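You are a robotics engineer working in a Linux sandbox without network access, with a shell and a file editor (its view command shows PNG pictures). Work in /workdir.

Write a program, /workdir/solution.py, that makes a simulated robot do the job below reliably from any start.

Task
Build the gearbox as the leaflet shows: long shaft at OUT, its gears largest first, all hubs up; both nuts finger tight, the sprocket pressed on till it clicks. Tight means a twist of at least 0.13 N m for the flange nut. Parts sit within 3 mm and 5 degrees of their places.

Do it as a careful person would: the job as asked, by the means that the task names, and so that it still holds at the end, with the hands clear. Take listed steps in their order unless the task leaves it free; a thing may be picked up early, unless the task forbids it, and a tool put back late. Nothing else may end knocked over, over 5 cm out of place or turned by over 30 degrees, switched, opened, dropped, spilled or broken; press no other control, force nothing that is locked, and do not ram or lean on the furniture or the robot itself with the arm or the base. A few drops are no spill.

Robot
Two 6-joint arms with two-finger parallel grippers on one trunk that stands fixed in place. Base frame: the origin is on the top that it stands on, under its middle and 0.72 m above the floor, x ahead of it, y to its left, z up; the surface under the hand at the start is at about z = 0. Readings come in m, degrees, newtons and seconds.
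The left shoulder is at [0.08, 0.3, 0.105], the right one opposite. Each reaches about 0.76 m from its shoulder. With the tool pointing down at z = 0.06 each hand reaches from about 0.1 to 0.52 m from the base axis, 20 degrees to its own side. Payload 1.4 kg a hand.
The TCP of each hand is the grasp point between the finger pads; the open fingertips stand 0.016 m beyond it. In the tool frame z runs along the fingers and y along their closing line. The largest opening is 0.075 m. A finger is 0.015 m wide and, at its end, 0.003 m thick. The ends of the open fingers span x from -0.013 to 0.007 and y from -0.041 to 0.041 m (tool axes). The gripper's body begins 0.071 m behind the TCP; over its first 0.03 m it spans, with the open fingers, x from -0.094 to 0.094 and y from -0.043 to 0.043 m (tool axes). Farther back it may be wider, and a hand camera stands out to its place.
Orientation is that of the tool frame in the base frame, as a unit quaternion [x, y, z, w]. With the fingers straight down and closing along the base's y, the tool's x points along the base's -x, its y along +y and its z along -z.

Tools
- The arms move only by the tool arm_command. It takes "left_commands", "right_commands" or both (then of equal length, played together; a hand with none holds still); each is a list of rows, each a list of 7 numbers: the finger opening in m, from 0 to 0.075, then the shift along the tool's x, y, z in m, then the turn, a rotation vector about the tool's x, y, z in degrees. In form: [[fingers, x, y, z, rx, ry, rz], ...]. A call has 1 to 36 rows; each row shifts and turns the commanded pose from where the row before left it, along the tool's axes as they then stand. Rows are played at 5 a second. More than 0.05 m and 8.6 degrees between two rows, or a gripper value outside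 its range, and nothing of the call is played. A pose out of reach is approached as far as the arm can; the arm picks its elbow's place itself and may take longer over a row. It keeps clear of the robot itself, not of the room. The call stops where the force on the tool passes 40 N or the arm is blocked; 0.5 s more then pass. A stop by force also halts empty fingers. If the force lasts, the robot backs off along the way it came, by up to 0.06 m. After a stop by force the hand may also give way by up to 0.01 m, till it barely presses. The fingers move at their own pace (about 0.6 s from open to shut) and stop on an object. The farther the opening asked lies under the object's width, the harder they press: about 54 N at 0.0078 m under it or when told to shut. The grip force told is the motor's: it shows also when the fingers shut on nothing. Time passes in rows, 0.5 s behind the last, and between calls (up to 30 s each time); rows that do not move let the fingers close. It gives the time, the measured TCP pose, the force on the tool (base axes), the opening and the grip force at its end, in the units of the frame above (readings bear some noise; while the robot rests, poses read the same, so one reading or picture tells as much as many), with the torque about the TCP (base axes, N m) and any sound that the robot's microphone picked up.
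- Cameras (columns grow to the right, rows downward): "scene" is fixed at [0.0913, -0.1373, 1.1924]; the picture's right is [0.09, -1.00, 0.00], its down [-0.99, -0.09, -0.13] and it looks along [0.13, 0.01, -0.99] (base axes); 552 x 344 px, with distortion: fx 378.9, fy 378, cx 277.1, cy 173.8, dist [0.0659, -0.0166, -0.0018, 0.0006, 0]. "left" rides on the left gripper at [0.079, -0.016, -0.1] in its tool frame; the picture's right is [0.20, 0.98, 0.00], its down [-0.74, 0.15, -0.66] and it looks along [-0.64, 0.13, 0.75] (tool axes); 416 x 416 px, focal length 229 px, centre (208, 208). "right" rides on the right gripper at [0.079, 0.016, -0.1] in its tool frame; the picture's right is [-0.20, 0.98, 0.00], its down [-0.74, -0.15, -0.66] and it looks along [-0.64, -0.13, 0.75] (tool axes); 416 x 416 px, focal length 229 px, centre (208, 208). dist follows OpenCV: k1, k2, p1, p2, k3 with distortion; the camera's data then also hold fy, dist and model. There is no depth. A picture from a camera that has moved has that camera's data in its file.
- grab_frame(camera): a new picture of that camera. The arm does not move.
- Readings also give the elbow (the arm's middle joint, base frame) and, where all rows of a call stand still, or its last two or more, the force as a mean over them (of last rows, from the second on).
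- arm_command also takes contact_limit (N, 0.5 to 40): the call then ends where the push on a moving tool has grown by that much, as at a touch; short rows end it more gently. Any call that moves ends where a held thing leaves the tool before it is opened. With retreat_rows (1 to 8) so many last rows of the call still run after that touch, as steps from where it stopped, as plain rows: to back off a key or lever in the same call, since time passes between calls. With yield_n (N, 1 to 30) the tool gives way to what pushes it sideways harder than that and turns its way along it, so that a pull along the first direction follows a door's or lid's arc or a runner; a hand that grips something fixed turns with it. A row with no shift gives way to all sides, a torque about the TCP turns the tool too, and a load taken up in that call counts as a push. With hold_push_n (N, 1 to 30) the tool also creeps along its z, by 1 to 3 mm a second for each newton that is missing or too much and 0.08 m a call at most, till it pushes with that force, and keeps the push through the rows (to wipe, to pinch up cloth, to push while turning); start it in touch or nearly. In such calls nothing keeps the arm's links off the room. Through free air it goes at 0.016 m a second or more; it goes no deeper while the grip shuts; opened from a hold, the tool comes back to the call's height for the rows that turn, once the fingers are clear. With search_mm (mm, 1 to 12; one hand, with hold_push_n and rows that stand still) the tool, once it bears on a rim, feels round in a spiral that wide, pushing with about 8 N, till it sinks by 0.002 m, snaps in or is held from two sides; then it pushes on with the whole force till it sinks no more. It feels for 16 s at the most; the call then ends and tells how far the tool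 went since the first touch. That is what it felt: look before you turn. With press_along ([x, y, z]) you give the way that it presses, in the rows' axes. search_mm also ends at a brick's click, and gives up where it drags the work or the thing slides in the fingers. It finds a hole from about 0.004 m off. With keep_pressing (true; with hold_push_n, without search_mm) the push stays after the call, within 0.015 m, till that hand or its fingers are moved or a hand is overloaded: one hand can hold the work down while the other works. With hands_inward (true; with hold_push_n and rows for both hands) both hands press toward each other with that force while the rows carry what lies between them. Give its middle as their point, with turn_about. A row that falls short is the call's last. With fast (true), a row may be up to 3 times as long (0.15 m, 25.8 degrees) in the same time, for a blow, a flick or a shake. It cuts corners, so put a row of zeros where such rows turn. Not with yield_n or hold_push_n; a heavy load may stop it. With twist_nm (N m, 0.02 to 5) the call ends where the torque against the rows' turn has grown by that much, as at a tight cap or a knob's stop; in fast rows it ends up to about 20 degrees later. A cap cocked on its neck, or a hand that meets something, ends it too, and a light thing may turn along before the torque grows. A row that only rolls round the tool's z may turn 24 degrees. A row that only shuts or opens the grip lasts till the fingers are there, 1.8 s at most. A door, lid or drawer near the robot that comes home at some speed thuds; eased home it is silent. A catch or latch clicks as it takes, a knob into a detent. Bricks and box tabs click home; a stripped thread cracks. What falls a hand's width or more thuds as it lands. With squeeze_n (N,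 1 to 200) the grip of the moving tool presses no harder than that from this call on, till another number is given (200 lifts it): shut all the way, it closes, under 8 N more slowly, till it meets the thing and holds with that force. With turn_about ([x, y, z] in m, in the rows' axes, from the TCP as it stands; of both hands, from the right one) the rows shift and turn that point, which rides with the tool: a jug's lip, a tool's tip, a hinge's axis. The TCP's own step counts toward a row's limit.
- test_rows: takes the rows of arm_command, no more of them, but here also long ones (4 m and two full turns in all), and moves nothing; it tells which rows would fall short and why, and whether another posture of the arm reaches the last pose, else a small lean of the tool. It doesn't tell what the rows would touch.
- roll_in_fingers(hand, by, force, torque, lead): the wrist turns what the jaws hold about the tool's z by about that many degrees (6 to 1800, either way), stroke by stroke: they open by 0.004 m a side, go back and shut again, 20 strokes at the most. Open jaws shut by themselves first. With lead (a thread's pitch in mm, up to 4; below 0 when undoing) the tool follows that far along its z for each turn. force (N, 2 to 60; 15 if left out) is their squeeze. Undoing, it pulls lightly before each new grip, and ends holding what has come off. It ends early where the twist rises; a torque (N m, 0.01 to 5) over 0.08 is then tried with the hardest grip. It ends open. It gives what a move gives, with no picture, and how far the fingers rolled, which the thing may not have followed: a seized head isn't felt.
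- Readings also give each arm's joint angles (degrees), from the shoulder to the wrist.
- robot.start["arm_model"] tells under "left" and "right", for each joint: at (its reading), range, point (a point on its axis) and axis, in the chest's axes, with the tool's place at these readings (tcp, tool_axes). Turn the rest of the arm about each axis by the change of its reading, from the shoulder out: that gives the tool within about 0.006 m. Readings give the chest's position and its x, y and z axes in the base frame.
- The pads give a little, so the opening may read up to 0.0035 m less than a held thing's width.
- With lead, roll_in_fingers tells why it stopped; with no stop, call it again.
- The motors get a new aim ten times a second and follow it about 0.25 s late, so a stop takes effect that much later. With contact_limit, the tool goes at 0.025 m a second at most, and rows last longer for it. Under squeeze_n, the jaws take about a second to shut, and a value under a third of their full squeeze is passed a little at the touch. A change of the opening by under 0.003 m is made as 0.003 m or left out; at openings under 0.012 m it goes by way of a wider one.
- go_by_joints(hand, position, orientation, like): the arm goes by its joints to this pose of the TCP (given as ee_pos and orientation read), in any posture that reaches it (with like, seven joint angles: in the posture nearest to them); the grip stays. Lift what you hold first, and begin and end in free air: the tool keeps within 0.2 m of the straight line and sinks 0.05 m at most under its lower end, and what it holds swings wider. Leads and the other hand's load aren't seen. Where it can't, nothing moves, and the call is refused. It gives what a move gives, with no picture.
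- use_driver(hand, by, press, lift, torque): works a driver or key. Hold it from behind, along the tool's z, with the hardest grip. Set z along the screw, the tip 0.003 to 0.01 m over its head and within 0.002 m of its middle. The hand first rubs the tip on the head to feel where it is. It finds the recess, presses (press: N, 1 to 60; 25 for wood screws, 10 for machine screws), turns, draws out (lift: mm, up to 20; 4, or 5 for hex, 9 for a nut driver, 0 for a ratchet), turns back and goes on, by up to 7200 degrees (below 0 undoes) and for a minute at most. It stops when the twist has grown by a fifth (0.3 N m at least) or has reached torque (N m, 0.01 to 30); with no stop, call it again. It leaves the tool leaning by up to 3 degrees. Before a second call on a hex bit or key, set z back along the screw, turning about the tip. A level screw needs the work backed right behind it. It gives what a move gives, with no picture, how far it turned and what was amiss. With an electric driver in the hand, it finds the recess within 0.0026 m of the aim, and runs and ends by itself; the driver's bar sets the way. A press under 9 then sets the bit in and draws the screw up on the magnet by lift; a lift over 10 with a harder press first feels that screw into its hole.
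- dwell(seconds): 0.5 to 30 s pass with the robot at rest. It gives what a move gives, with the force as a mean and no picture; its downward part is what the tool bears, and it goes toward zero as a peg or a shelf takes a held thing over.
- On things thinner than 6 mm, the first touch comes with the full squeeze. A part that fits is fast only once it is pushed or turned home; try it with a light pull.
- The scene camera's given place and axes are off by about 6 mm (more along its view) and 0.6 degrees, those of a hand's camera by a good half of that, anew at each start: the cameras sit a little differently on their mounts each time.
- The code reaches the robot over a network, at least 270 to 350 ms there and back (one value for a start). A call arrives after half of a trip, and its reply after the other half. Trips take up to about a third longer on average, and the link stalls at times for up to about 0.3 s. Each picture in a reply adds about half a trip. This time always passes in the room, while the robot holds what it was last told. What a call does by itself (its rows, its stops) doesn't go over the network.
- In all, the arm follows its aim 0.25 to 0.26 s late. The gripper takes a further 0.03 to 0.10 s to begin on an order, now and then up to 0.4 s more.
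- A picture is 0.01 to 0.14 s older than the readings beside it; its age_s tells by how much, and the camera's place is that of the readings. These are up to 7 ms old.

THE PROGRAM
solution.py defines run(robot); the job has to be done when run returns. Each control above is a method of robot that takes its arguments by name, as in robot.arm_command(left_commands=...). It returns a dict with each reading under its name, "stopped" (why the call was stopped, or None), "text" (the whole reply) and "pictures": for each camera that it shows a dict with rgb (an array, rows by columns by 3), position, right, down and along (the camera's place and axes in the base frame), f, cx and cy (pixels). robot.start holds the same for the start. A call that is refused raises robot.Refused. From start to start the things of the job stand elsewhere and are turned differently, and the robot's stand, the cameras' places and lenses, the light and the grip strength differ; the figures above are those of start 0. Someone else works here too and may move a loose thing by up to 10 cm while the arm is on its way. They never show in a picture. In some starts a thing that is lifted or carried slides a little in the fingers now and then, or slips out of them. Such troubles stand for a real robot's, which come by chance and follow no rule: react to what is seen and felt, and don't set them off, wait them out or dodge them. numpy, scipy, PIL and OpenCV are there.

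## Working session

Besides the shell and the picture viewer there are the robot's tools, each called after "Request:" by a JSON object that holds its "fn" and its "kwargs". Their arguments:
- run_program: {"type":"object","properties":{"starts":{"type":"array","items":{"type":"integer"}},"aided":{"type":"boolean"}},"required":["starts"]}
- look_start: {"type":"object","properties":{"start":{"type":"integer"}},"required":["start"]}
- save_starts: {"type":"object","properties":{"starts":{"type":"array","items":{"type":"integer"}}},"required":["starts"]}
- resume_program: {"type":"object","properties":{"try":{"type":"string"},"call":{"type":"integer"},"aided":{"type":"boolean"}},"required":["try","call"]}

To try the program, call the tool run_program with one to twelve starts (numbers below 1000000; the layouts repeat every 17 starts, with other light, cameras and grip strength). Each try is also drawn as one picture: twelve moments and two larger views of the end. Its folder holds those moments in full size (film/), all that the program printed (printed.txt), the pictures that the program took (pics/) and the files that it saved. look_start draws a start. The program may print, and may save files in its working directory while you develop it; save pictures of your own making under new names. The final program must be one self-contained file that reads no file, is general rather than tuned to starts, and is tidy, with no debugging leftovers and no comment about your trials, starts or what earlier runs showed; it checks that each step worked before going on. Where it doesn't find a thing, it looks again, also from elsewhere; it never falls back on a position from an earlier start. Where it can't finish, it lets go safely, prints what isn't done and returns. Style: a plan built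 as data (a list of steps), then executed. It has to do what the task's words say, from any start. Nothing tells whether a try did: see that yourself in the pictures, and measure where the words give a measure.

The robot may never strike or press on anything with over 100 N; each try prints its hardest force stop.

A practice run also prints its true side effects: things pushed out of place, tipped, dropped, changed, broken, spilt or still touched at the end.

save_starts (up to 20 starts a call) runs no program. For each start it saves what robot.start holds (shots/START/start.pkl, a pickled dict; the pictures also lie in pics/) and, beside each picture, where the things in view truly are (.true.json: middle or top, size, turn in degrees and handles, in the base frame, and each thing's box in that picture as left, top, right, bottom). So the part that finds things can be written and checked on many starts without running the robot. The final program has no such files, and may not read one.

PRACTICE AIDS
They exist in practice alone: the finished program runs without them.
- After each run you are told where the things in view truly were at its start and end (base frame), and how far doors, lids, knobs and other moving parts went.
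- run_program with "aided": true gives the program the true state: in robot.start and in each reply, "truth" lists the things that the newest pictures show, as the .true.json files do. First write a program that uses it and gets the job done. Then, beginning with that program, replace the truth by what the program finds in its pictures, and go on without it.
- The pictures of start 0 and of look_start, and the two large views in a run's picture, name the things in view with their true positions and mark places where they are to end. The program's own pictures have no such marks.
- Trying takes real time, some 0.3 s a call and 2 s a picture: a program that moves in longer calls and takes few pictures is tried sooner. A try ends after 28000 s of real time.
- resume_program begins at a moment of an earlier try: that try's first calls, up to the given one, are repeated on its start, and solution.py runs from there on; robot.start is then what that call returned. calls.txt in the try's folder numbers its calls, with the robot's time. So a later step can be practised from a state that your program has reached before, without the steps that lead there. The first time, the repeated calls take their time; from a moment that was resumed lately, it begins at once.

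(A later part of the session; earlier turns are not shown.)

Request:
{"fn": "run_program", "kwargs": {"starts": [100,101,102,103,104,105,106,107,108,109], "aided": false}}

```text
start 100: the program ran to its end; ended at 1473 s after 642 calls; force stops 0; side effects: none; picture: runs/035_start100/film.png
truly, at the start (base frame, m): ball bearing middle [0.488, 0.204, 0.006], turned -127.0 degrees; short input shaft middle [0.46, 0.338, 0.059], turned -90.0 degrees; ball bearing middle [0.344, 0.561, 0.006], turned 28.0 degrees; long output shaft middle [0.46, 0.282, 0.07], turned -90.0 degrees; small red-hubbed gear middle [0.269, 0.253, 0.01], turned -87.0 degrees; large red-hubbed gear middle [0.157, -0.23, 0.01], turned 169.0 degrees; small yellow-hubbed gear middle [0.452, 0.482, 0.01], turned 114.0 degrees; large yellow-hubbed gear middle [0.186, -0.096, 0.01], turned 122.0 degrees; large blue-hubbed gear middle [0.198, 0.452, 0.01], turned 113.0 degrees; small blue-hubbed gear middle [0.311, -0.053, 0.01], turned 136.0 degrees; large green-hubbed gear middle [0.351, 0.35, 0.01], turned -123.0 degrees; small green-hubbed gear middle [0.492, -0.001, 0.01], turned 51.0 degrees; bearing bridge middle [0.156, 0.115, 0.006], turned 50.0 degrees; flange nut middle [0.415, -0.233, 0.006], turned 79.0 degrees; flange nut middle [0.46, 0.084, 0.006], turned 66.0 degrees; drive sprocket middle [0.392, -0.304, 0.008], turned -14.0 degrees
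truly, at the end (base frame, m): ball bearing middle [0.345, 0.135, 0.022], turned -45.0 degrees; short input shaft middle [0.345, 0.136, 0.067], turned -166.0 degrees; long output shaft middle [0.345, 0.085, 0.078], turned -115.0 degrees; small red-hubbed gear middle [0.345, 0.135, 0.041], turned -58.0 degrees; large red-hubbed gear middle [0.345, 0.085, 0.041], turned -44.0 degrees; large yellow-hubbed gear middle [0.345, 0.085, 0.06], turned -163.0 degrees; large blue-hubbed gear middle [0.345, 0.136, 0.079], turned 107.0 degrees; small blue-hubbed gear middle [0.345, 0.085, 0.079], turned 151.0 degrees; large green-hubbed gear middle [0.345, 0.136, 0.098], turned -160.0 degrees; small green-hubbed gear middle [0.345, 0.085, 0.098], turned 75.0 degrees; bearing bridge middle [0.345, 0.111, 0.115], turned 90.0 degrees; flange nut middle [0.345, 0.022, 0.127], turned 152.0 degrees; flange nut middle [0.345, 0.198, 0.127], turned 114.0 degrees; drive sprocket middle [0.345, 0.085, 0.131], turned 81.0 degrees; clogged filter element middle [0.315, -0.855, 0.038], turned -90.0 degrees; clean filter element middle [0.23, -0.955, 0.038], turned -90.0 degrees
large red gear on the OUT side: the fingers did not close on the large red gear as they should
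The gearbox is built.

start 101: the program ran to its end; ended at 1551 s after 667 calls; force stops 0; side effects: none; picture: runs/035_start101/film.png
truly, at the start (base frame, m): ball bearing middle [0.411, 0.228, 0.006], turned -13.0 degrees; short input shaft middle [0.51, -0.012, 0.059], turned -90.0 degrees; ball bearing middle [0.578, 0.009, 0.006], turned 139.0 degrees; long output shaft middle [0.51, -0.068, 0.07], turned -90.0 degrees; small red-hubbed gear middle [0.421, 0.033, 0.01], turned -73.0 degrees; large red-hubbed gear middle [0.235, -0.623, 0.01], turned 137.0 degrees; small yellow-hubbed gear middle [0.341, 0.09, 0.01], turned -66.0 degrees; large yellow-hubbed gear middle [0.253, -0.421, 0.01], turned -121.0 degrees; large blue-hubbed gear middle [0.227, 0.034, 0.01], turned -59.0 degrees; small blue-hubbed gear middle [0.472, -0.602, 0.01], turned 58.0 degrees; large green-hubbed gear middle [0.425, -0.054, 0.01], turned 32.0 degrees; small green-hubbed gear middle [0.352, -0.429, 0.01], turned -15.0 degrees; bearing bridge middle [0.19, -0.162, 0.006], turned 165.0 degrees; flange nut middle [0.45, -0.402, 0.006], turned 35.0 degrees; flange nut middle [0.301, -0.506, 0.006], turned -103.0 degrees; drive sprocket middle [0.527, -0.247, 0.008], turned 63.0 degrees
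truly, at the end (base frame, m): ball bearing middle [0.395, -0.215, 0.022], turned 178.0 degrees; short input shaft middle [0.395, -0.215, 0.067], turned -84.0 degrees; long output shaft middle [0.395, -0.265, 0.078], turned -100.0 degrees; large red-hubbed gear middle [0.396, -0.265, 0.041], turned -158.0 degrees; large yellow-hubbed gear middle [0.395, -0.265, 0.06], turned -85.0 degrees; large blue-hubbed gear middle [0.395, -0.215, 0.079], turned -75.0 degrees; small blue-hubbed gear middle [0.395, -0.265, 0.079], turned 124.0 degrees; large green-hubbed gear middle [0.395, -0.215, 0.098], turned 17.0 degrees; bearing bridge middle [0.395, -0.24, 0.115], turned 90.0 degrees; flange nut middle [0.395, -0.328, 0.127], turned 13.0 degrees; flange nut middle [0.395, -0.152, 0.127], turned -81.0 degrees; drive sprocket middle [0.395, -0.265, 0.131], turned 113.0 degrees; label feeder middle [0.346, 0.69, 0.038], turned -90.0 degrees
The gearbox is built.

start 102: the program ran to its end; ended at 1423 s after 637 calls; force stops 0; side effects: none; picture: runs/035_start102/film.png
truly, at the start (base frame, m): ball bearing middle [0.138, -0.089, 0.006], turned 146.0 degrees; short input shaft middle [0.51, -0.012, 0.059], turned -90.0 degrees; ball bearing middle [0.554, 0.088, 0.006], turned -179.0 degrees; long output shaft middle [0.51, -0.068, 0.07], turned -90.0 degrees; small red-hubbed gear middle [0.29, -0.09, 0.01], turned 106.0 degrees; large red-hubbed gear middle [0.261, -0.633, 0.01], turned -132.0 degrees; small yellow-hubbed gear middle [0.412, 0.07, 0.01], turned -113.0 degrees; large yellow-hubbed gear middle [0.263, -0.487, 0.01], turned -93.0 degrees; large blue-hubbed gear middle [0.262, 0.068, 0.01], turned -47.0 degrees; small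 blue-hubbed gear middle [0.391, -0.546, 0.01], turned 4.0 degrees; large green-hubbed gear middle [0.368, -0.06, 0.01], turned 171.0 degrees; bearing bridge middle [0.203, -0.227, 0.006], turned -177.0 degrees; flange nut middle [0.435, -0.643, 0.006], turned -104.0 degrees; flange nut middle [0.507, -0.222, 0.006], turned 146.0 degrees; drive sprocket middle [0.524, -0.556, 0.008], turned -89.0 degrees; leaflet middle [0.658, -0.233, 0.133], turned -97.0 degrees
truly, at the end (base frame, m): ball bearing middle [0.395, -0.265, 0.022], turned 112.0 degrees; short input shaft middle [0.395, -0.215, 0.067], turned -80.0 degrees; ball bearing middle [0.395, -0.215, 0.022], turned 53.0 degrees; long output shaft middle [0.395, -0.265, 0.078], turned -92.0 degrees; small red-hubbed gear middle [0.395, -0.215, 0.041], turned 90.0 degrees; large red-hubbed gear middle [0.395, -0.265, 0.041], turned -70.0 degrees; large yellow-hubbed gear middle [0.395, -0.265, 0.06], turned -48.0 degrees; large blue-hubbed gear middle [0.395, -0.215, 0.079], turned -80.0 degrees; small blue-hubbed gear middle [0.395, -0.265, 0.079], turned 68.0 degrees; large green-hubbed gear middle [0.395, -0.214, 0.098], turned 156.0 degrees; small green-hubbed gear middle [0.395, -0.265, 0.098], turned -21.0 degrees; bearing bridge middle [0.395, -0.24, 0.115], turned -90.0 degrees; flange nut middle [0.395, -0.328, 0.127], turned -50.0 degrees; flange nut middle [0.395, -0.152, 0.127], turned -138.0 degrees; drive sprocket middle [0.395, -0.265, 0.131], turned -54.0 degrees; label feeder middle [0.346, 0.69, 0.038], turned -90.0 degrees
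The gearbox is built.

start 103: the program ran to its end; ended at 1487 s after 666 calls; force stops 0; side effects: none; picture: runs/035_start103/film.png
truly, at the start (base frame, m): ball bearing middle [0.493, 0.189, 0.006], turned -162.0 degrees; short input shaft middle [0.51, -0.012, 0.059], turned -90.0 degrees; ball bearing middle [0.519, -0.181, 0.006], turned 48.0 degrees; long output shaft middle [0.51, -0.068, 0.07], turned -90.0 degrees; small red-hubbed gear middle [0.175, -0.01, 0.01], turned 73.0 degrees; large red-hubbed gear middle [0.341, -0.628, 0.01], turned -23.0 degrees; small yellow-hubbed gear middle [0.393, 0.052, 0.01], turned -96.0 degrees; large yellow-hubbed gear middle [0.257, -0.534, 0.01], turned 89.0 degrees; large blue-hubbed gear middle [0.309, 0.111, 0.01], turned 17.0 degrees; small blue-hubbed gear middle [0.357, -0.54, 0.01], turned 82.0 degrees; large green-hubbed gear middle [0.311, -0.088, 0.01], turned -148.0 degrees; small green-hubbed gear middle [0.424, -0.461, 0.01], turned -119.0 degrees; bearing bridge middle [0.279, -0.306, 0.006], turned 102.0 degrees; flange nut middle [0.482, -0.261, 0.006], turned 174.0 degrees; flange nut middle [0.407, -0.38, 0.006], turned -158.0 degrees; drive sprocket middle [0.492, -0.382, 0.008], turned -9.0 degrees
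truly, at the end (base frame, m): ball bearing middle [0.395, -0.215, 0.022], turned 58.0 degrees; short input shaft middle [0.395, -0.215, 0.067], turned -73.0 degrees; long output shaft middle [0.396, -0.265, 0.078], turned -94.0 degrees; small red-hubbed gear middle [0.395, -0.215, 0.041], turned 45.0 degrees; large red-hubbed gear middle [0.396, -0.265, 0.041], turned 26.0 degrees; small yellow-hubbed gear middle [0.395, -0.215, 0.06], turned -143.0 degrees; large yellow-hubbed gear middle [0.396, -0.265, 0.06], turned 148.0 degrees; large blue-hubbed gear middle [0.395, -0.215, 0.079], turned -49.0 degrees; small blue-hubbed gear middle [0.395, -0.265, 0.079], turned 150.0 degrees; large green-hubbed gear middle [0.395, -0.215, 0.098], turned -175.0 degrees; bearing bridge middle [0.395, -0.24, 0.115], turned -90.0 degrees; flange nut middle [0.395, -0.328, 0.127], turned 72.0 degrees; flange nut middle [0.395, -0.152, 0.127], turned -17.0 degrees; drive sprocket middle [0.396, -0.265, 0.131], turned -15.0 degrees; points carton middle [0.155, 0.7, 0.01], turned -82.0 degrees; label feeder middle [0.346, 0.69, 0.038], turned -90.0 degrees
The gearbox is built.

start 104: the program ran to its end; ended at 1520 s after 677 calls; force stops 0; side effects: none; picture: runs/035_start104/film.png
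truly, at the start (base frame, m): ball bearing middle [0.653, 0.41, 0.006], turned 166.0 degrees; short input shaft middle [0.51, 0.388, 0.059], turned -90.0 degrees; ball bearing middle [0.393, 0.5, 0.006], turned -102.0 degrees; long output shaft middle [0.51, 0.332, 0.07], turned -90.0 degrees; small red-hubbed gear middle [0.302, 0.339, 0.01], turned 25.0 degrees; large red-hubbed gear middle [0.23, -0.228, 0.01], turned -56.0 degrees; small yellow-hubbed gear middle [0.295, 0.419, 0.01], turned -38.0 degrees; large yellow-hubbed gear middle [0.255, 0.039, 0.01], turned 88.0 degrees; large blue-hubbed gear middle [0.15, 0.364, 0.01], turned 85.0 degrees; small blue-hubbed gear middle [0.341, -0.287, 0.01], turned 119.0 degrees; large green-hubbed gear middle [0.401, 0.366, 0.01], turned 5.0 degrees; small green-hubbed gear middle [0.481, 0.002, 0.01], turned 148.0 degrees; bearing bridge middle [0.182, 0.148, 0.006], turned 164.0 degrees; flange nut middle [0.494, -0.127, 0.006], turned -40.0 degrees; flange nut middle [0.536, 0.272, 0.006], turned -172.0 degrees; drive sprocket middle [0.378, -0.154, 0.008], turned -127.0 degrees
truly, at the end (base frame, m): ball bearing middle [0.395, 0.185, 0.022], turned 156.0 degrees; short input shaft middle [0.395, 0.185, 0.067], turned 127.0 degrees; long output shaft middle [0.395, 0.135, 0.078], turned -93.0 degrees; small red-hubbed gear middle [0.395, 0.185, 0.041], turned 2.0 degrees; large red-hubbed gear middle [0.395, 0.135, 0.041], turned 6.0 degrees; small yellow-hubbed gear middle [0.395, 0.185, 0.06], turned -31.0 degrees; large yellow-hubbed gear middle [0.395, 0.135, 0.06], turned 147.0 degrees; large blue-hubbed gear middle [0.395, 0.185, 0.079], turned -1.0 degrees; small blue-hubbed gear middle [0.395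, 0.135, 0.079], turned -166.0 degrees; large green-hubbed gear middle [0.395, 0.185, 0.098], turned -35.0 degrees; small green-hubbed gear middle [0.396, 0.135, 0.098], turned 132.0 degrees; bearing bridge middle [0.395, 0.16, 0.115], turned 90.0 degrees; flange nut middle [0.395, 0.072, 0.127], turned -18.0 degrees; flange nut middle [0.395, 0.248, 0.127], turned -172.0 degrees; drive sprocket middle [0.395, 0.135, 0.131], turned -95.0 degrees; clogged filter element middle [0.365, -0.805, 0.038], turned -90.0 degrees
The gearbox is built.

start 105: the program ran to its end; ended at 1450 s after 677 calls; force stops 0; side effects: none; picture: runs/035_start105/film.png
truly, at the start (base frame, m): short input shaft middle [0.46, 0.338, 0.059], turned -90.0 degrees; ball bearing middle [0.466, 0.414, 0.006], turned 169.0 degrees; long output shaft middle [0.46, 0.282, 0.07], turned -90.0 degrees; small red-hubbed gear middle [0.203, 0.158, 0.01], turned -15.0 degrees; large red-hubbed gear middle [0.025, -0.108, 0.01], turned -39.0 degrees; small yellow-hubbed gear middle [0.357, 0.436, 0.01], turned -135.0 degrees; large yellow-hubbed gear middle [0.203, -0.054, 0.01], turned 179.0 degrees; large blue-hubbed gear middle [0.241, 0.377, 0.01], turned -30.0 degrees; small blue-hubbed gear middle [0.323, -0.161, 0.01], turned 129.0 degrees; large green-hubbed gear middle [0.371, 0.28, 0.01], turned -44.0 degrees; small green-hubbed gear middle [0.349, -0.058, 0.01], turned -20.0 degrees; bearing bridge middle [0.128, 0.102, 0.006], turned 95.0 degrees; flange nut middle [0.18, -0.206, 0.006], turned -113.0 degrees; flange nut middle [0.246, 0.106, 0.006], turned -172.0 degrees; leaflet middle [0.624, 0.159, 0.133], turned -87.0 degrees
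truly, at the end (base frame, m): short input shaft middle [0.345, 0.135, 0.067], turned 178.0 degrees; ball bearing middle [0.345, 0.135, 0.022], turned 157.0 degrees; long output shaft middle [0.345, 0.085, 0.078], turned -122.0 degrees; small red-hubbed gear middle [0.345, 0.135, 0.041], turned 61.0 degrees; large red-hubbed gear middle [0.345, 0.085, 0.041], turned 141.0 degrees; small yellow-hubbed gear middle [0.345, 0.135, 0.06], turned -130.0 degrees; large yellow-hubbed gear middle [0.345, 0.085, 0.06], turned -145.0 degrees; large blue-hubbed gear middle [0.346, 0.135, 0.079], turned -29.0 degrees; small blue-hubbed gear middle [0.345, 0.085, 0.079], turned 143.0 degrees; large green-hubbed gear middle [0.345, 0.135, 0.098], turned -70.0 degrees; small green-hubbed gear middle [0.345, 0.084, 0.098], turned -2.0 degrees; bearing bridge middle [0.345, 0.11, 0.115], turned 90.0 degrees; flange nut middle [0.345, 0.022, 0.127], turned -88.0 degrees; flange nut middle [0.345, 0.198, 0.127], turned 179.0 degrees; drive sprocket middle [0.345, 0.085, 0.131], turned -35.0 degrees; clogged filter element middle [0.315, -0.855, 0.038], turned -90.0 degrees
bearing on the IN side: the bearing is not where it was
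nut on the IN side: the nut is not in the fingers as it was taken
sprocket on the OUT side: the right arm was stopped: stopped in row 4 (right hand): the held thing left the tool; the commanded pose is now the measured one
The gearbox is built.

start 106: the program ran to its end; ended at 1397 s after 622 calls; force stops 0; side effects: none; picture: runs/035_start106/film.png
truly, at the start (base frame, m): ball bearing middle [0.505, 0.505, 0.006], turned 150.0 degrees; short input shaft middle [0.51, 0.388, 0.059], turned -90.0 degrees; ball bearing middle [0.138, 0.432, 0.006], turned 80.0 degrees; long output shaft middle [0.51, 0.332, 0.07], turned -90.0 degrees; small red-hubbed gear middle [0.196, 0.237, 0.01], turned 171.0 degrees; large red-hubbed gear middle [0.234, -0.263, 0.01], turned 132.0 degrees; small yellow-hubbed gear middle [0.406, 0.48, 0.01], turned 117.0 degrees; large yellow-hubbed gear middle [0.117, 0.028, 0.01], turned -80.0 degrees; large blue-hubbed gear middle [0.292, 0.507, 0.01], turned -24.0 degrees; small blue-hubbed gear middle [0.321, -0.139, 0.01], turned 85.0 degrees; large green-hubbed gear middle [0.348, 0.362, 0.01], turned 94.0 degrees; small green-hubbed gear middle [0.415, 0.005, 0.01], turned 106.0 degrees; bearing bridge middle [0.191, 0.15, 0.006], turned -165.0 degrees; flange nut middle [0.516, 0.011, 0.006], turned -96.0 degrees; flange nut middle [0.428, -0.051, 0.006], turned -21.0 degrees; drive sprocket middle [0.476, -0.216, 0.008], turned 133.0 degrees
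truly, at the end (base frame, m): ball bearing middle [0.395, 0.185, 0.022], turned 146.0 degrees; short input shaft middle [0.395, 0.185, 0.067], turned -14.0 degrees; long output shaft middle [0.395, 0.135, 0.078], turned -97.0 degrees; small red-hubbed gear middle [0.395, 0.185, 0.041], turned 153.0 degrees; large red-hubbed gear middle [0.395, 0.134, 0.041], turned -145.0 degrees; small yellow-hubbed gear middle [0.395, 0.185, 0.06], turned 81.0 degrees; large yellow-hubbed gear middle [0.395, 0.134, 0.06], turned -15.0 degrees; large blue-hubbed gear middle [0.395, 0.185, 0.079], turned -79.0 degrees; small blue-hubbed gear middle [0.395, 0.135, 0.079], turned 107.0 degrees; large green-hubbed gear middle [0.395, 0.185, 0.098], turned 65.0 degrees; small green-hubbed gear middle [0.395, 0.135, 0.098], turned 129.0 degrees; bearing bridge middle [0.395, 0.16, 0.115], turned 90.0 degrees; flange nut middle [0.395, 0.072, 0.127], turned -139.0 degrees; flange nut middle [0.395, 0.248, 0.127], turned 6.0 degrees; drive sprocket middle [0.395, 0.135, 0.131], turned -146.0 degrees; clogged filter element middle [0.365, -0.805, 0.038], turned -90.0 degrees
large blue gear on the IN side: the left arm was stopped: stopped in row 4 (left hand): the held thing left the tool; the commanded pose is now the measured one
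The gearbox is built.

start 107: the program ran to its end; ended at 1586 s after 673 calls; force stops 0; side effects: none; picture: runs/035_start107/film.png
truly, at the start (base frame, m): ball bearing middle [0.616, 0.422, 0.006], turned -32.0 degrees; short input shaft middle [0.51, 0.388, 0.059], turned -90.0 degrees; ball bearing middle [0.587, 0.546, 0.006], turned 58.0 degrees; long output shaft middle [0.51, 0.332, 0.07], turned -90.0 degrees; small red-hubbed gear middle [0.264, 0.363, 0.01], turned 123.0 degrees; large red-hubbed gear middle [0.203, -0.234, 0.01], turned -174.0 degrees; small yellow-hubbed gear middle [0.373, 0.446, 0.01], turned -33.0 degrees; large yellow-hubbed gear middle [0.148, -0.082, 0.01], turned 45.0 degrees; large blue-hubbed gear middle [0.242, 0.511, 0.01], turned 158.0 degrees; small blue-hubbed gear middle [0.41, -0.151, 0.01], turned -7.0 degrees; large green-hubbed gear middle [0.254, 0.23, 0.01], turned 64.0 degrees; small green-hubbed gear middle [0.505, -0.063, 0.01], turned -162.0 degrees; bearing bridge middle [0.337, 0.017, 0.006], turned 172.0 degrees; flange nut middle [0.2, 0.151, 0.006], turned -99.0 degrees; flange nut middle [0.426, -0.066, 0.006], turned -51.0 degrees; drive sprocket middle [0.465, -0.235, 0.008], turned -92.0 degrees
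truly, at the end (base frame, m): short input shaft middle [0.395, 0.185, 0.067], turned 129.0 degrees; ball bearing middle [0.395, 0.185, 0.022], turned -4.0 degrees; long output shaft middle [0.395, 0.135, 0.078], turned -94.0 degrees; small red-hubbed gear middle [0.395, 0.185, 0.041], turned 116.0 degrees; large red-hubbed gear middle [0.395, 0.135, 0.041], turned -111.0 degrees; small yellow-hubbed gear middle [0.395, 0.185, 0.06], turned -81.0 degrees; large yellow-hubbed gear middle [0.395, 0.135, 0.06], turned 121.0 degrees; large blue-hubbed gear middle [0.395, 0.185, 0.079], turned 105.0 degrees; small blue-hubbed gear middle [0.395, 0.135, 0.079], turned 8.0 degrees; large green-hubbed gear middle [0.395, 0.185, 0.098], turned 55.0 degrees; small green-hubbed gear middle [0.395, 0.135, 0.098], turned -138.0 degrees; bearing bridge middle [0.395, 0.16, 0.115], turned 90.0 degrees; flange nut middle [0.395, 0.248, 0.127], turned -118.0 degrees; flange nut middle [0.395, 0.072, 0.127], turned -78.0 degrees; drive sprocket middle [0.395, 0.135, 0.131], turned -11.0 degrees; clogged filter element middle [0.365, -0.805, 0.038], turned -90.0 degrees
The gearbox is built.

start 108: the program ran to its end; ended at 1535 s after 681 calls; force stops 0; side effects: none; picture: runs/035_start108/film.png
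truly, at the start (base frame, m): ball bearing middle [0.676, 0.404, 0.006], turned 92.0 degrees; short input shaft middle [0.51, 0.388, 0.059], turned -90.0 degrees; ball bearing middle [0.599, 0.61, 0.006], turned 85.0 degrees; long output shaft middle [0.51, 0.332, 0.07], turned -90.0 degrees; small red-hubbed gear middle [0.145, 0.248, 0.01], turned 4.0 degrees; large red-hubbed gear middle [0.226, -0.164, 0.01], turned -102.0 degrees; small yellow-hubbed gear middle [0.457, 0.438, 0.01], turned -91.0 degrees; large yellow-hubbed gear middle [0.157, -0.032, 0.01], turned 171.0 degrees; large blue-hubbed gear middle [0.284, 0.479, 0.01], turned 68.0 degrees; small blue-hubbed gear middle [0.337, -0.249, 0.01], turned 58.0 degrees; large green-hubbed gear middle [0.386, 0.331, 0.01], turned 52.0 degrees; small green-hubbed gear middle [0.368, -0.045, 0.01], turned -6.0 degrees; bearing bridge middle [0.239, 0.115, 0.006], turned -39.0 degrees; flange nut middle [0.505, 0.175, 0.006], turned 148.0 degrees; flange nut middle [0.338, -0.116, 0.006], turned 119.0 degrees; drive sprocket middle [0.493, 0.065, 0.008], turned 176.0 degrees
truly, at the end (base frame, m): ball bearing middle [0.395, 0.185, 0.022], turned 54.0 degrees; short input shaft middle [0.395, 0.185, 0.067], turned 129.0 degrees; long output shaft middle [0.395, 0.135, 0.078], turned -114.0 degrees; small red-hubbed gear middle [0.395, 0.185, 0.041], turned -27.0 degrees; large red-hubbed gear middle [0.395, 0.136, 0.041], turned -34.0 degrees; large yellow-hubbed gear middle [0.395, 0.135, 0.06], turned -115.0 degrees; large blue-hubbed gear middle [0.395, 0.185, 0.079], turned 32.0 degrees; small blue-hubbed gear middle [0.395, 0.135, 0.079], turned 127.0 degrees; large green-hubbed gear middle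 [0.395, 0.185, 0.098], turned 24.0 degrees; small green-hubbed gear middle [0.395, 0.135, 0.098], turned 9.0 degrees; bearing bridge middle [0.395, 0.16, 0.115], turned -90.0 degrees; flange nut middle [0.395, 0.248, 0.127], turned 70.0 degrees; flange nut middle [0.395, 0.072, 0.127], turned 99.0 degrees; drive sprocket middle [0.395, 0.135, 0.131], turned 136.0 degrees; clogged filter element middle [0.365, -0.805, 0.038], turned -90.0 degrees; clean filter element middle [0.28, -0.905, 0.038], turned -90.0 degrees
bearing on the OUT side: the bearing is not in the fingers as it was taken
large red gear on the OUT side: the fingers did not close on the large red gear as they should
small blue gear on the OUT side: the small blue gear is not where it was
The gearbox is built.

start 109: the program ran to its end; ended at 1536 s after 648 calls; force stops 0; side effects: none; picture: runs/035_start109/film.png
truly, at the start (base frame, m): ball bearing middle [0.484, 0.18, 0.006], turned -108.0 degrees; short input shaft middle [0.51, -0.012, 0.059], turned -90.0 degrees; ball bearing middle [0.545, 0.081, 0.006], turned -72.0 degrees; long output shaft middle [0.51, -0.068, 0.07], turned -90.0 degrees; small red-hubbed gear middle [0.308, -0.086, 0.01], turned -6.0 degrees; large red-hubbed gear middle [0.144, -0.56, 0.01], turned -20.0 degrees; small yellow-hubbed gear middle [0.374, 0.067, 0.01], turned 153.0 degrees; large yellow-hubbed gear middle [0.194, -0.413, 0.01], turned 25.0 degrees; large blue-hubbed gear middle [0.148, -0.031, 0.01], turned -141.0 degrees; small blue-hubbed gear middle [0.34, -0.618, 0.01], turned -149.0 degrees; large green-hubbed gear middle [0.417, -0.066, 0.01], turned 162.0 degrees; small green-hubbed gear middle [0.496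, -0.323, 0.01], turned -171.0 degrees; bearing bridge middle [0.165, -0.172, 0.006], turned -19.0 degrees; flange nut middle [0.156, -0.28, 0.006], turned -95.0 degrees; flange nut middle [0.289, -0.27, 0.006], turned 119.0 degrees; drive sprocket middle [0.498, -0.565, 0.008], turned 135.0 degrees
truly, at the end (base frame, m): ball bearing middle [0.395, -0.215, 0.022], turned 110.0 degrees; short input shaft middle [0.395, -0.215, 0.067], turned -74.0 degrees; long output shaft middle [0.395, -0.265, 0.078], turned -96.0 degrees; small red-hubbed gear middle [0.395, -0.215, 0.041], turned -4.0 degrees; large red-hubbed gear middle [0.395, -0.265, 0.041], turned 64.0 degrees; small yellow-hubbed gear middle [0.395, -0.215, 0.06], turned 98.0 degrees; large yellow-hubbed gear middle [0.395, -0.265, 0.06], turned 94.0 degrees; large blue-hubbed gear middle [0.395, -0.215, 0.079], turned -170.0 degrees; small blue-hubbed gear middle [0.396, -0.265, 0.079], turned -67.0 degrees; large green-hubbed gear middle [0.395, -0.215, 0.098], turned 148.0 degrees; small green-hubbed gear middle [0.395, -0.265, 0.098], turned -177.0 degrees; bearing bridge middle [0.395, -0.24, 0.115], turned -90.0 degrees; flange nut middle [0.395, -0.152, 0.127], turned -17.0 degrees; flange nut middle [0.395, -0.328, 0.127], turned 70.0 degrees; drive sprocket middle [0.395, -0.265, 0.131], turned 172.0 degrees
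The gearbox is built.
```

View /workdir/runs/035_start105/film.png

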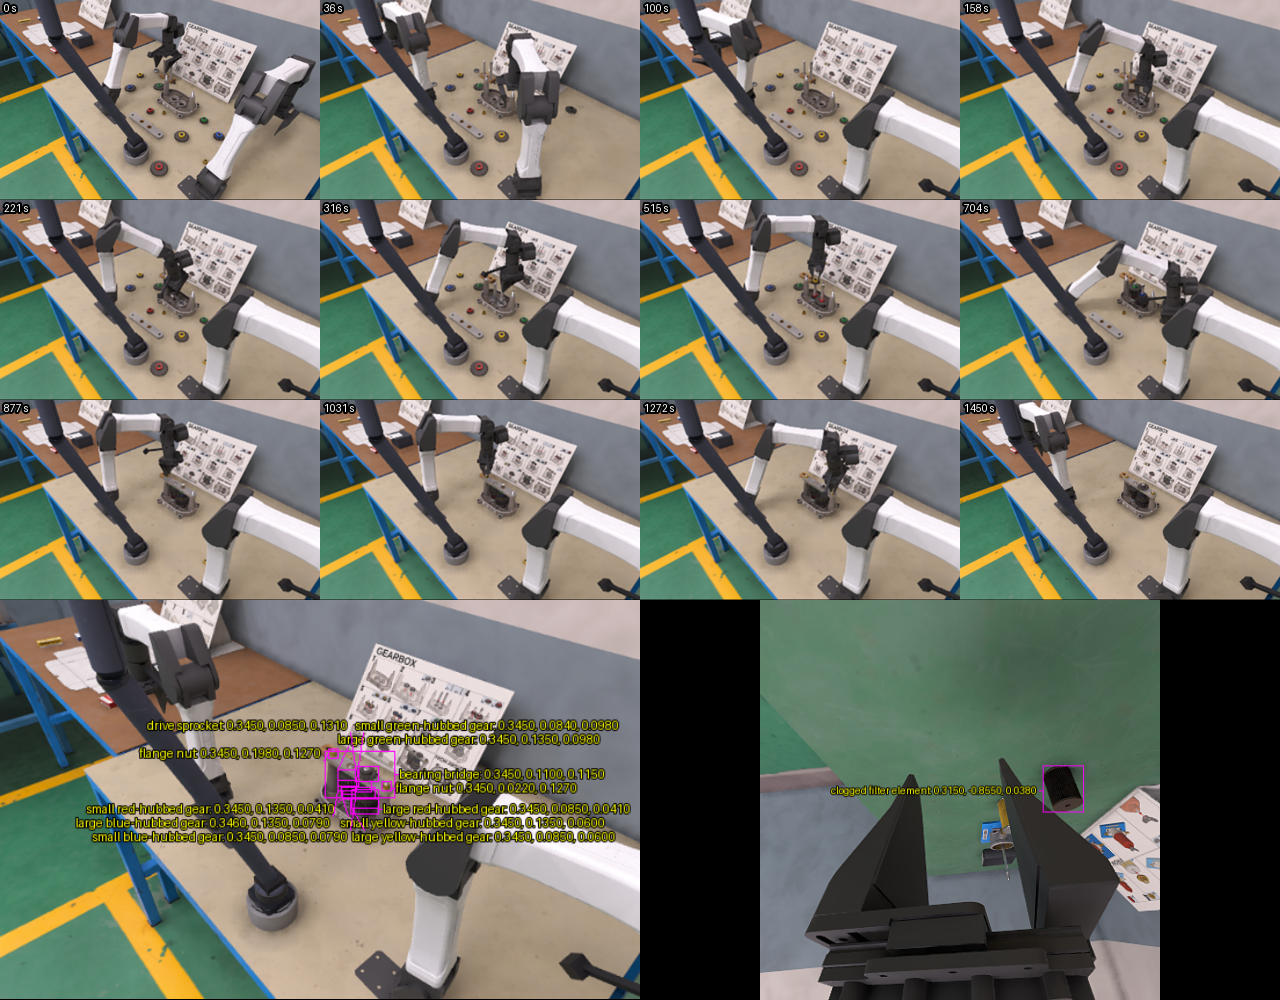

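```bash
cd /workdir && cp solution.py dev/solution_run035.py && ls runs/035_start105 runs/035_start105/film && tail -30 runs/035_start105/calls.txt | cut -c1-260
```

```text
runs/035_start105:
calls.txt
film
film.png
pics
printed.txt
solution.py

runs/035_start105/film:
00_0s.png
01_36s.png
02_100s.png
03_158s.png
04_221s.png
05_316s.png
06_515s.png
07_704s.png
08_877s.png
09_1031s.png
10_1272s.png
11_1450s.png
648 1399.2 s arm_command
649 1400.4 s arm_command
650 1400.7 s grab_frame
651 1403.1 s arm_command
652 1404.7 s arm_command
653 1408.6 s arm_command
654 1408.9 s grab_frame
655 1411.3 s arm_command
656 1412.5 s arm_command
657 1412.8 s grab_frame
658 1414.5 s arm_command
659 1415.7 s arm_command
660 1417.0 s arm_command
661 1417.3 s grab_frame
662 1420.4 s arm_command
663 1422.6 s arm_command
664 1424.8 s arm_command
665 1426.9 s arm_command
666 1428.9 s arm_command
667 1430.9 s arm_command
668 1433.5 s arm_command
669 1434.8 s arm_command
670 1436.4 s arm_command
671 1438.0 s arm_command
672 1438.3 s grab_frame
673 1440.2 s arm_command
674 1441.8 s arm_command
675 1443.0 s arm_command
676 1444.6 s arm_command
677 1450.2 s arm_command
```

```bash
cd /workdir && cat dev/x14.py && echo ------ && cat dev/trace.py && echo ------ && cat dev/common.py && echo ----- && cat dev/sum.py
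```

```text
# ---- injected drops during the real plan
RNG = None; DONE = set(); STOP_AFTER = 16
_take = Builder.take
def modes(job):
    global RNG, MODES
    if RNG is None:
        RNG = np.random.default_rng(int(job.robot.start['left_ee_pos'][0] * 1e5))
        MODES = {k: 'in' for k in RNG.choice([0, 1, 4, 5, 6, 7, 8, 9, 10, 11, 13, 14, 15], 6, replace=False)}
        MODES[2] = RNG.choice(['plain', 'plain', 'in']); MODES[3] = RNG.choice(['plain', 'plain', 'in'])
    return MODES
def take2(job, part, berth):
    _take(job, part, berth); k = len(job.fitted); mode = modes(job).get(k); arm = job.arm; rng = RNG
    if not mode or k in DONE: return
    DONE.add(k); spot = part.position * [1, 1, 0]; goal = None
    if mode == 'plain': goal = arm.lifted(arm.pose, arm.pose[2, 3] + .07); goal = twisted(goal, np.r_[rng.normal(0, 4, 2) * DEG, 0, rng.normal(0, .006, 2), 0])
    elif mode == 'in':
        spot = job.place(rng.uniform(-70, 70), 0) + rng.uniform(-.06, .02) * level(job.ahead); goal = arm.lifted(frame(tool_axes(job.ahead, .2), spot), .17 + .04 * ('shaft' in part.kind))
    else:
        want = job.grasp.tilt - (rng.uniform(85, 95) if mode == 'edge' else rng.uniform(115, 130)) * DEG
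        for s, h, dy in itertools.product([spot] + job.free_spots(part, [arm]), (.035, .05, .07, .09, .11), (90, -90, 70, -70)):
            p = frame(tool_axes(heading(s - arm.foot) + dy * DEG, want), s + h * Z)
            if arm.slack(p) > 3 * DEG and job.clearance(arm, p, job.hull(arm), job.solids(part)) > .006 and job.column(arm, p, .19): goal, spot = p, s; break
    if goal is None: goal = arm.lifted(arm.pose, .1)
    if mode == 'plain': arm.follow(job.column(arm, arm.pose, goal[2, 3])[1:] + [goal])
    else: job.travel(arm, goal)
    arm.set_opening(OPEN); arm.play(arm.still(4)); arm.follow([arm.lifted(arm.pose, max(arm.pose[2, 3], .17))]); arm.set_opening(0); job.robot.grab_frame(camera='scene')
    log('DROP', part.kind, mode, mm(spot), tr(job, part))
    raise Trouble('injected drop')
Builder.take = take2
------
# ---------------- dev trace
_log = open('log.txt', 'a', buffering=1)
def log(*a): print(*a, file=_log)
def rel(room, th): return tw(twist_between(np.eye(4), inverse(room.housing.pose) @ th.pose))
def tr(room, th):
    c = [t for t in room.robot.truth or [] if kind_of(t['name']) == th.kind]
    t = min(c, key=lambda t: length(np.array(t['centre']) - th.position), default=None)
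    return t and f"true {mm(t['centre'][:2])} z{mm(t['foot_top_z'])} tilt {t['tilt']} yaw {t['yaw']}" or ''
def traced(cls, name, show):
    fn = getattr(cls, name)
    def wrap_(s, *a, **k):
        try: r = fn(s, *a, **k)
        except Trouble as e:
            if not getattr(e, 'logged', 0): log('   !!', s.robot.n, name, e); e.logged = 1
            raise
        log(f'  {s.robot.n} {name}', show(s, r, *a)); return r
    setattr(cls, name, wrap_)
def sounds(arm): return {k[:40]: str(v)[:90] for k, v in arm.reply.items() if k not in ('t', 'stopped', 'text', 'pictures', 'truth', 'stops so far', 'arm_model') and k.split('_')[0] not in SIDES and 'chest' not in k and 'joints allow' not in k} or ''
traced(Room, 'look', lambda s, r, arm, *th: f"{arm.side[0]}{len(SHOTS)} {r} " + (f"{th[0].kind} {rel(s, th[0])} at {mm(th[0].position)} {tr(s, th[0])}" if th else ''))
traced(Handler, 'close_on', lambda s, r, arm, th: f"{arm.side} {th.kind} w {mm(arm.width)} tilt {np.arccos(min(1, -arm.pose[2, 2])) / DEG:.0f} yaw {yaw_of(arm.pose) / DEG:.0f} at {mm(th.position)}")
traced(Handler, "put_down", lambda s, r, arm, place, pitch=0, *a: f"{mm(place[:3, 3])} yaw {heading(place[:3, 0]) / DEG:.0f} pitch {pitch / DEG:.0f} tilt {np.arccos(min(1, -arm.pose[2, 2])) / DEG:.0f}")
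traced(Rescuer, "pick_fallen", lambda s, r, th: f"{r.side} {th.kind} w {mm(r.width)} lean {lean_of(th.pose) / DEG:.0f} alpha {tilt_against(th.local) / DEG:.0f} at {mm(th.shape.middle(th.pose))} {tr(s, th)}")
traced(Scout, "inspect", lambda s, r, th, p: f"{th.kind} at {mm(p)} -> {th.known} fallen {th.fallen} lean {lean_of(th.pose) / DEG:.0f} {mm(th.shape.middle(th.pose))} {tr(s, th)}")
traced(Builder, 'push', lambda s, r, poses, *a: f"aim {mm((poses[-1] @ s.arm.held.local)[2, 3])} got {rel(s, s.arm.held)} F {s.arm.force}")
traced(Builder, 'press', lambda s, r, p, *a: f"{mm(p - s.housing.position)}")
traced(Builder, 'lies_home', lambda s, r, *a: r)
traced(Builder, 'stroke', lambda s, r, nut, y, h: f"{r[0]} turned {r[1] / DEG:.0f} stop {r[2]} h {h:.1f} T {s.arm.reply[s.arm.side + '_torque']}")
traced(Scout, 'adopt', lambda s, r, arm, th, pose: f"{th.kind} {s.seen.get(th)} {mm(pose[:2, 3])}")
traced(Handler, 'slide_attitude', lambda s, r, arm, th, end: r and f"{mm(th.position)} -> {mm(end)} {(np.array(r) / [DEG, DEG, DEG, MM]).round()}")
_push = Linkage.pushing
_play = Arm.play
def play2(s, rows, **o):
    r = _play(s, rows, **o)
    if rows and (sounds(s) or r and 'twist' not in r or s.held and s.held.kind == 'sprocket' and s.force[2] > 5): log('   ~~', s.robot.n, sounds(s), str(r)[:70], mm(s.pose[:3, 3]), s.force, s.held and tw(twist_between(np.eye(4), s.held.pose))[:2])
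    return r
Arm.play = play2
_carry, _run, _init = Job.carry_out, run, Job.__init__
def carry2(s, step):
    save(s, str(len(s.fitted))); log('==', step, s.arm.reply['t'], 'call', s.robot.n); _carry(s, step)
Job.carry_out = carry2
_print = print
def print(*a, **k):
    if sys.exc_info()[0] and sys.exc_info()[0].__name__ not in ('Trouble', 'Lost'): import traceback; _print('   !! CRASH', traceback.format_exc(), file=_log)
    if 'file' not in k: _print('PRINT', *a, file=_log); a = [str(x)[:150] for x in a]
    _print(*a, **k)
def run(robot):
    try: _run(Tap(robot))
    finally: pickle.dump(SHOTS, open('shots.pkl', 'wb'))
------
# ---------------- dev helpers
import pickle, os, sys, time
np.set_printoptions(precision=2, suppress=True, linewidth=170)
KIND = {'ball bearing': 'bearing', 'short input shaft': 'short shaft', 'long output shaft': 'long shaft', 'bearing bridge': 'bridge', 'flange nut': 'nut', 'drive sprocket': 'sprocket'}
def kind_of(n): return KIND.get(n, n.replace('-hubbed', ''))
class Tap:
    """counts calls and logs replies"""
    def __init__(s, robot, n=0):
        s.r = robot; s.start = robot.start; s.Refused = robot.Refused; s.n = n; s.truth = robot.start.get('truth'); s.f = open('replies.txt', 'a')
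    def __getattr__(s, k):
        if k.startswith('__'): raise AttributeError(k)
        def call(**a):
            rep = getattr(s.r, k)(**a); s.n += 1
            if 'truth' in rep: s.truth = rep['truth']
            opts = {x: (y if 'commands' not in x else len(y)) for x, y in a.items()}
            s.f.write(f"{s.n} {k} {opts} " + str({x: y for x, y in rep.items() if x not in ('text', 'pictures', 'truth', 'chest position', 'chest axes') and 'elbow' not in x and (x.split('_')[0] not in SIDES or any(x.split('_')[0] in str(z) for z in (*a, *[v for v in a.values() if isinstance(v, str)])))}) + '\n'); s.f.flush()
            return rep
        return call
    def __getstate__(s): return {'n': s.n}
    def __setstate__(s, d): s.__dict__.update(d)
def by_truth(room, truth):
    T = {}
    for t in truth: T.setdefault(kind_of(t['name']), []).append(t)
    a, b = (np.array(T[k][0]['centre']) * [1, 1, 0] for k in ('long shaft', 'short shaft'))
    yaw = round((heading(b - a) / DEG - 90) / 45) * 45 * DEG
    room.rack.put(None, upright((a + b) / 2, yaw), sigmas_of(.05, 1, 2, .2))
    h = (a + b) / 2 - turn(yaw * Z) @ [.115, .2, 0]
    room.housing.put(None, upright(h, yaw), sigmas_of(.02, .5, 2, .1))
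    room.leaflet.put(None, upright(h + .185 * level(yaw), yaw), sigmas_of(.1, 5, 30, 1))
    for th in room.things[3:]:
        t = T[th.kind].pop()
        th.put(None, upright([*t['centre'][:2], t['foot_top_z'][0]], (t['yaw'] - (90 if th.kind == 'bridge' else 0)) * DEG), sigmas_of(.3, 30 if th.kind in ('nut', 'sprocket') else 2 if th.kind == 'bridge' else 0, 2, .3))
SHOTS = []
_pic, _sight = Room.picture, Room.sight
def pic2(s, arm):
    v = _pic(s, arm); SHOTS.append(dict(n=s.robot.n, side=arm.side, seen=[])); return v
def sight2(s, arm, view, thing, *a):
    r = _sight(s, arm, view, thing, *a)
    SHOTS[-1]['seen'].append((s.things.index(thing), r))
    SHOTS[-1].update(cam=arm.camera.pose, tool=arm.pose, told=arm.told, width=arm.width, errors=arm.errors.copy(), held=arm.held and s.things.index(arm.held),
                     poses=[t.pose if t.known else None for t in s.things], truth=s.robot.truth)
    return r
Room.picture, Room.sight = pic2, sight2
def save(job, tag):
    class P(pickle.Pickler):
        def persistent_id(s, o):
            if isinstance(o, Shape): return ('shape', next(k for k, v in SHAPES.items() if v is o))
            if isinstance(o, Tap): return ('robot', '')
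            if isinstance(o, type) and o.__name__ in globals() and globals()[o.__name__] is o and o.__module__ == Room.__module__: return ('class', o.__name__)
    P(open(f'state_{job.robot.n}_{tag}.pkl', 'wb')).dump(job)
    pickle.dump(SHOTS, open('shots.pkl', 'wb'))
def load(robot, path):
    tap = Tap(robot, int(os.path.basename(path).split('_')[1]))
    class U(pickle.Unpickler):
        def persistent_load(s, p): return SHAPES[p[1]] if p[0] == 'shape' else tap if p[0] == 'robot' else globals()[p[1]]
    return U(open(path, 'rb')).load()
def mm(v): return (np.asarray(v) * 1e3).round(1)
def tw(t): return np.r_[t[:3] / DEG, t[3:] / MM].round(1)
-----
"""sum.py RUN : one block a start"""
import sys,glob,re,os
for d in sorted(glob.glob('/workdir/runs/%s_*'%sys.argv[1]),key=lambda d:int(d.split('start')[1])):
    if not os.path.exists(d+'/log.txt'): print(d,'no log'); continue
    L=open(d+'/log.txt').read().split('\n'); st=[l for l in L if l.startswith('==')]; n=int(d.split('start')[1])
    print('#',os.path.basename(d),'L%d'%(n%17),'steps',len(st),'survey',st and st[0].split()[-3],'last',st and ' '.join(st[-1].split()[-3:]))
    cur='';seen=0
    for l in L:
        if l.startswith('=='): cur=l[3:].split(' on the')[0][:18]
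        if l.startswith('   !!') or l.startswith('   ~~') and ('heard' in l or 'None' not in l) or l.startswith('PRINT') and ('Not done' in l or 'built' in l):
            seen+=1
            if seen<=int((sys.argv+[9])[2]) or l.startswith('PRINT'): print('  ',cur,'|',re.sub(r'\s+',' ',l)[:150])
```

```bash
cd /workdir && ls runs/033_start63 | head -8; grep -il crack runs/03[34]*/log.txt; grep -h -i -E "twist|torque" runs/033_start63/log.txt | cut -c1-330 | head -12; echo; grep -h -i -o -E "heard[^|]{0,60}" runs/033*/log.txt | sort | uniq -c | sort -rn | head
```

```text
calls.txt
film
film.png
log.txt
pics
printed.txt
replies.txt
shots.pkl
   ~~ 501 {'stopped in row 7 (left hand)': 'the torque grew by the amount asked; the commanded pose is now the measured one'} stopped in row 7 (left hand): the torque grew by the amount asked; the [341.9 196.8 142.7] [-0.8  2.1 -0.1] None
   ~~ 505 {'stopped in row 2 (left hand)': 'the torque grew by the amount asked; the commanded pose is now the measured one'} stopped in row 2 (left hand): the torque grew by the amount asked; the [342.5 197.5 142.8] [-1.   1.2  0.2] None
   ~~ 584 {'stopped in row 10 (left hand)': 'the torque grew by the amount asked; the commanded pose is now the measured one'} stopped in row 10 (left hand): the torque grew by the amount asked; th [350.1  17.6 143.8] [-0.7  1.2  0.8] None
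   ~~ 588 {'stopped in row 2 (left hand)': 'the torque grew by the amount asked; the commanded pose is now the measured one'} stopped in row 2 (left hand): the torque grew by the amount asked; the [346.2  19.6 144.3] [-0.2  0.6 -0.8] None

      1 heard': 'snap'} None [409.3 140.7 145.2] [ 0.9 -1.1 19.7] [-0.1 -
      1 heard': 'snap'} None [393.1 125.8 144.3] [-1.3 -0.7 21.5] [-0.2 -
      1 heard': 'snap'} None [367.  110.9 142.2] [-0.7  1.4 16.7] [ 0.1 -
      1 heard': 'snap'} None [344.9  84.8 139.3] [ 0.4  0.2 24.2] [1.  0.
      1 heard': 'snap'} None [335.1  72.3 143.6] [ 1.   1.4 20.6] [-0.3  
      1 heard': 'snap'} None [331.   80.4 139.2] [ 1.1 -1.5 28. ] [0.9 0.
      1 heard': 'snap'} None [292.1  95.6 144.4] [-0.1  0.  21.5] [0.5 0.
      1 heard': 'snap'} None [ 400.9 -271.9  142.4] [ 0.3  0.2 24.4] [0. 
      1 heard': 'snap'} None [ 400.5 -248.5  143.7] [ 0.   0.1 22.1] [-0.
      1 heard': 'snap'} None [ 385.3 -190.5  137. ] [ 0.3  0.7 26.3] [0.1
```

```bash
cd /workdir && for r in runs/033_start63 runs/033_start64 runs/033_start54; do grep -h -E " stroke " $r/log.txt | grep -B1 "stop True" | cut -c1-120; echo; done; grep -h "twist_nm" runs/033_start63/replies.txt | grep "stopped in" | cut -c1-700 | head -4; grep -o -h "'heard': [^,}]*" runs/0[23]*/replies.txt | sort | uniq -c
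```

```text
  498 stroke True turned 119 stop False h 122.2 T [0.04, -0.03, 0.07]
  502 stroke True turned 39 stop True h 121.9 T [-0.03, 0.05, -0.08]
  506 stroke True turned 3 stop True h 121.4 T [-0.05, -0.01, -0.04]
--
  581 stroke True turned 120 stop False h 122.3 T [-0.05, 0.02, 0.01]
  585 stroke True turned 68 stop True h 122.2 T [0.01, -0.01, -0.03]
  589 stroke True turned 3 stop True h 122.4 T [-0.05, -0.01, -0.07]

  526 stroke True turned 119 stop False h 123.1 T [0.0, 0.03, 0.06]
  530 stroke True turned 67 stop True h 122.7 T [0.0, 0.02, -0.04]
  534 stroke True turned 4 stop True h 122.4 T [-0.03, -0.05, -0.06]
--
  623 stroke True turned 120 stop False h 121.9 T [-0.06, -0.04, 0.0]
  627 stroke True turned 69 stop True h 121.9 T [0.0, 0.0, -0.05]
  631 stroke True turned 4 stop True h 122.0 T [0.01, -0.04, -0.07]

  516 stroke True turned 120 stop False h 123.7 T [-0.01, -0.05, -0.03]
  520 stroke True turned 66 stop True h 123.2 T [-0.02, 0.0, 0.01]
  524 stroke True turned 5 stop True h 122.5 T [0.0, -0.03, -0.03]
--
  609 stroke True turned 120 stop False h 122.6 T [-0.03, 0.0, 0.0]
  613 stroke True turned 66 stop True h 122.5 T [0.01, -0.01, -0.04]
  617 stroke True turned 3 stop True h 122.4 T [0.01, -0.03, -0.03]

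501 arm_command {'left_commands': 17, 'twist_nm': 0.25} {'stopped': 'stopped in row 7 (left hand): the torque grew by the amount asked; the commanded pose is now the measured one', 't': 1102.6, 'left_ee_pos': [0.3403, 0.1986, 0.1435], 'left_orientation': [0.003, 0.977, 0.009, 0.215], 'left_contact_force': [-0.8, 2.1, -0.1], 'left_torque': [0.01, -0.01, -0.33], 'left_width': 0.0138, 'left_grasp_force': 59.4, 'left_joint angles': [22.7, -6.3, 0.0, 107.0, 56.6, 100.2, 20.3], "left joints allow a turn about the tool's z of": [150.0, -100.0], 'stopped in row 7 (left hand)': 'the torque grew by the amount asked; the commanded pose is now the measured one'}
505 arm_command {'left_commands': 11, 'twist_nm': 0.25} {'stopped': 'stopped in row 2 (left hand): the torque grew by the amount asked; the commanded pose is now the measured one', 't': 1107.9, 'left_ee_pos': [0.3411, 0.1992, 0.1432], 'left_orientation': [0.033, 0.977, 0.003, 0.211], 'left_contact_force': [-1.0, 1.2, 0.2], 'left_torque': [0.06, -0.03, -0.34], 'left_width': 0.0141, 'left_grasp_force': 59.5, 'left_joint angles': [22.1, -6.1, 0.0, 106.8, 56.4, 98.5, 16.6], "left joints allow a turn about the tool's z of": [140.0, -100.0], 'stopped in row 2 (left hand)': 'the torque grew by the amount asked; the commanded pose is now the measured one'}
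584 arm_command {'left_commands': 16, 'twist_nm': 0.25} {'stopped': 'stopped in row 10 (left hand): the torque grew by the amount asked; the commanded pose is now the measured one', 't': 1329.9, 'left_ee_pos': [0.348, 0.0198, 0.1446], 'left_orientation': [0.45, 0.883, -0.051, 0.123], 'left_contact_force': [-0.7, 1.2, 0.8], 'left_torque': [-0.04, -0.04, -0.09], 'left_width': 0.0138, 'left_grasp_force': 59.1, 'left_joint angles': [44.7, 25.1, 0.0, 68.6, 71.0, 88.7, -9.1], "left joints allow a turn about the tool's z of": [110.0, -130.0], 'stopped in row 10 (left hand)': 'the torque grew by the amount asked; the commanded pose is now the measured one'}
588 arm_command {'left_commands': 15, 'twist_nm': 0.25} {'stopped': 'stopped in row 2 (left hand): the torque grew by the amount asked; the commanded pose is now the measured one', 't': 1336.6, 'left_ee_pos': [0.3433, 0.0215, 0.145], 'left_orientation': [-0.026, 0.991, 0.008, 0.133], 'left_contact_force': [-0.2, 0.6, -0.8], 'left_torque': [-0.05, -0.05, -0.26], 'left_width': 0.0138, 'left_grasp_force': 59.0, 'left_joint angles': [44.8, 26.2, 0.0, 66.6, 77.1, 101.6, 46.7], "left joints allow a turn about the tool's z of": [170.0, -70.0], 'stopped in row 2 (left hand)': 'the torque grew by the amount asked; the commanded pose is now the measured one'}
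     26 'heard': 'snap'
     26 'heard': 'thud'
```

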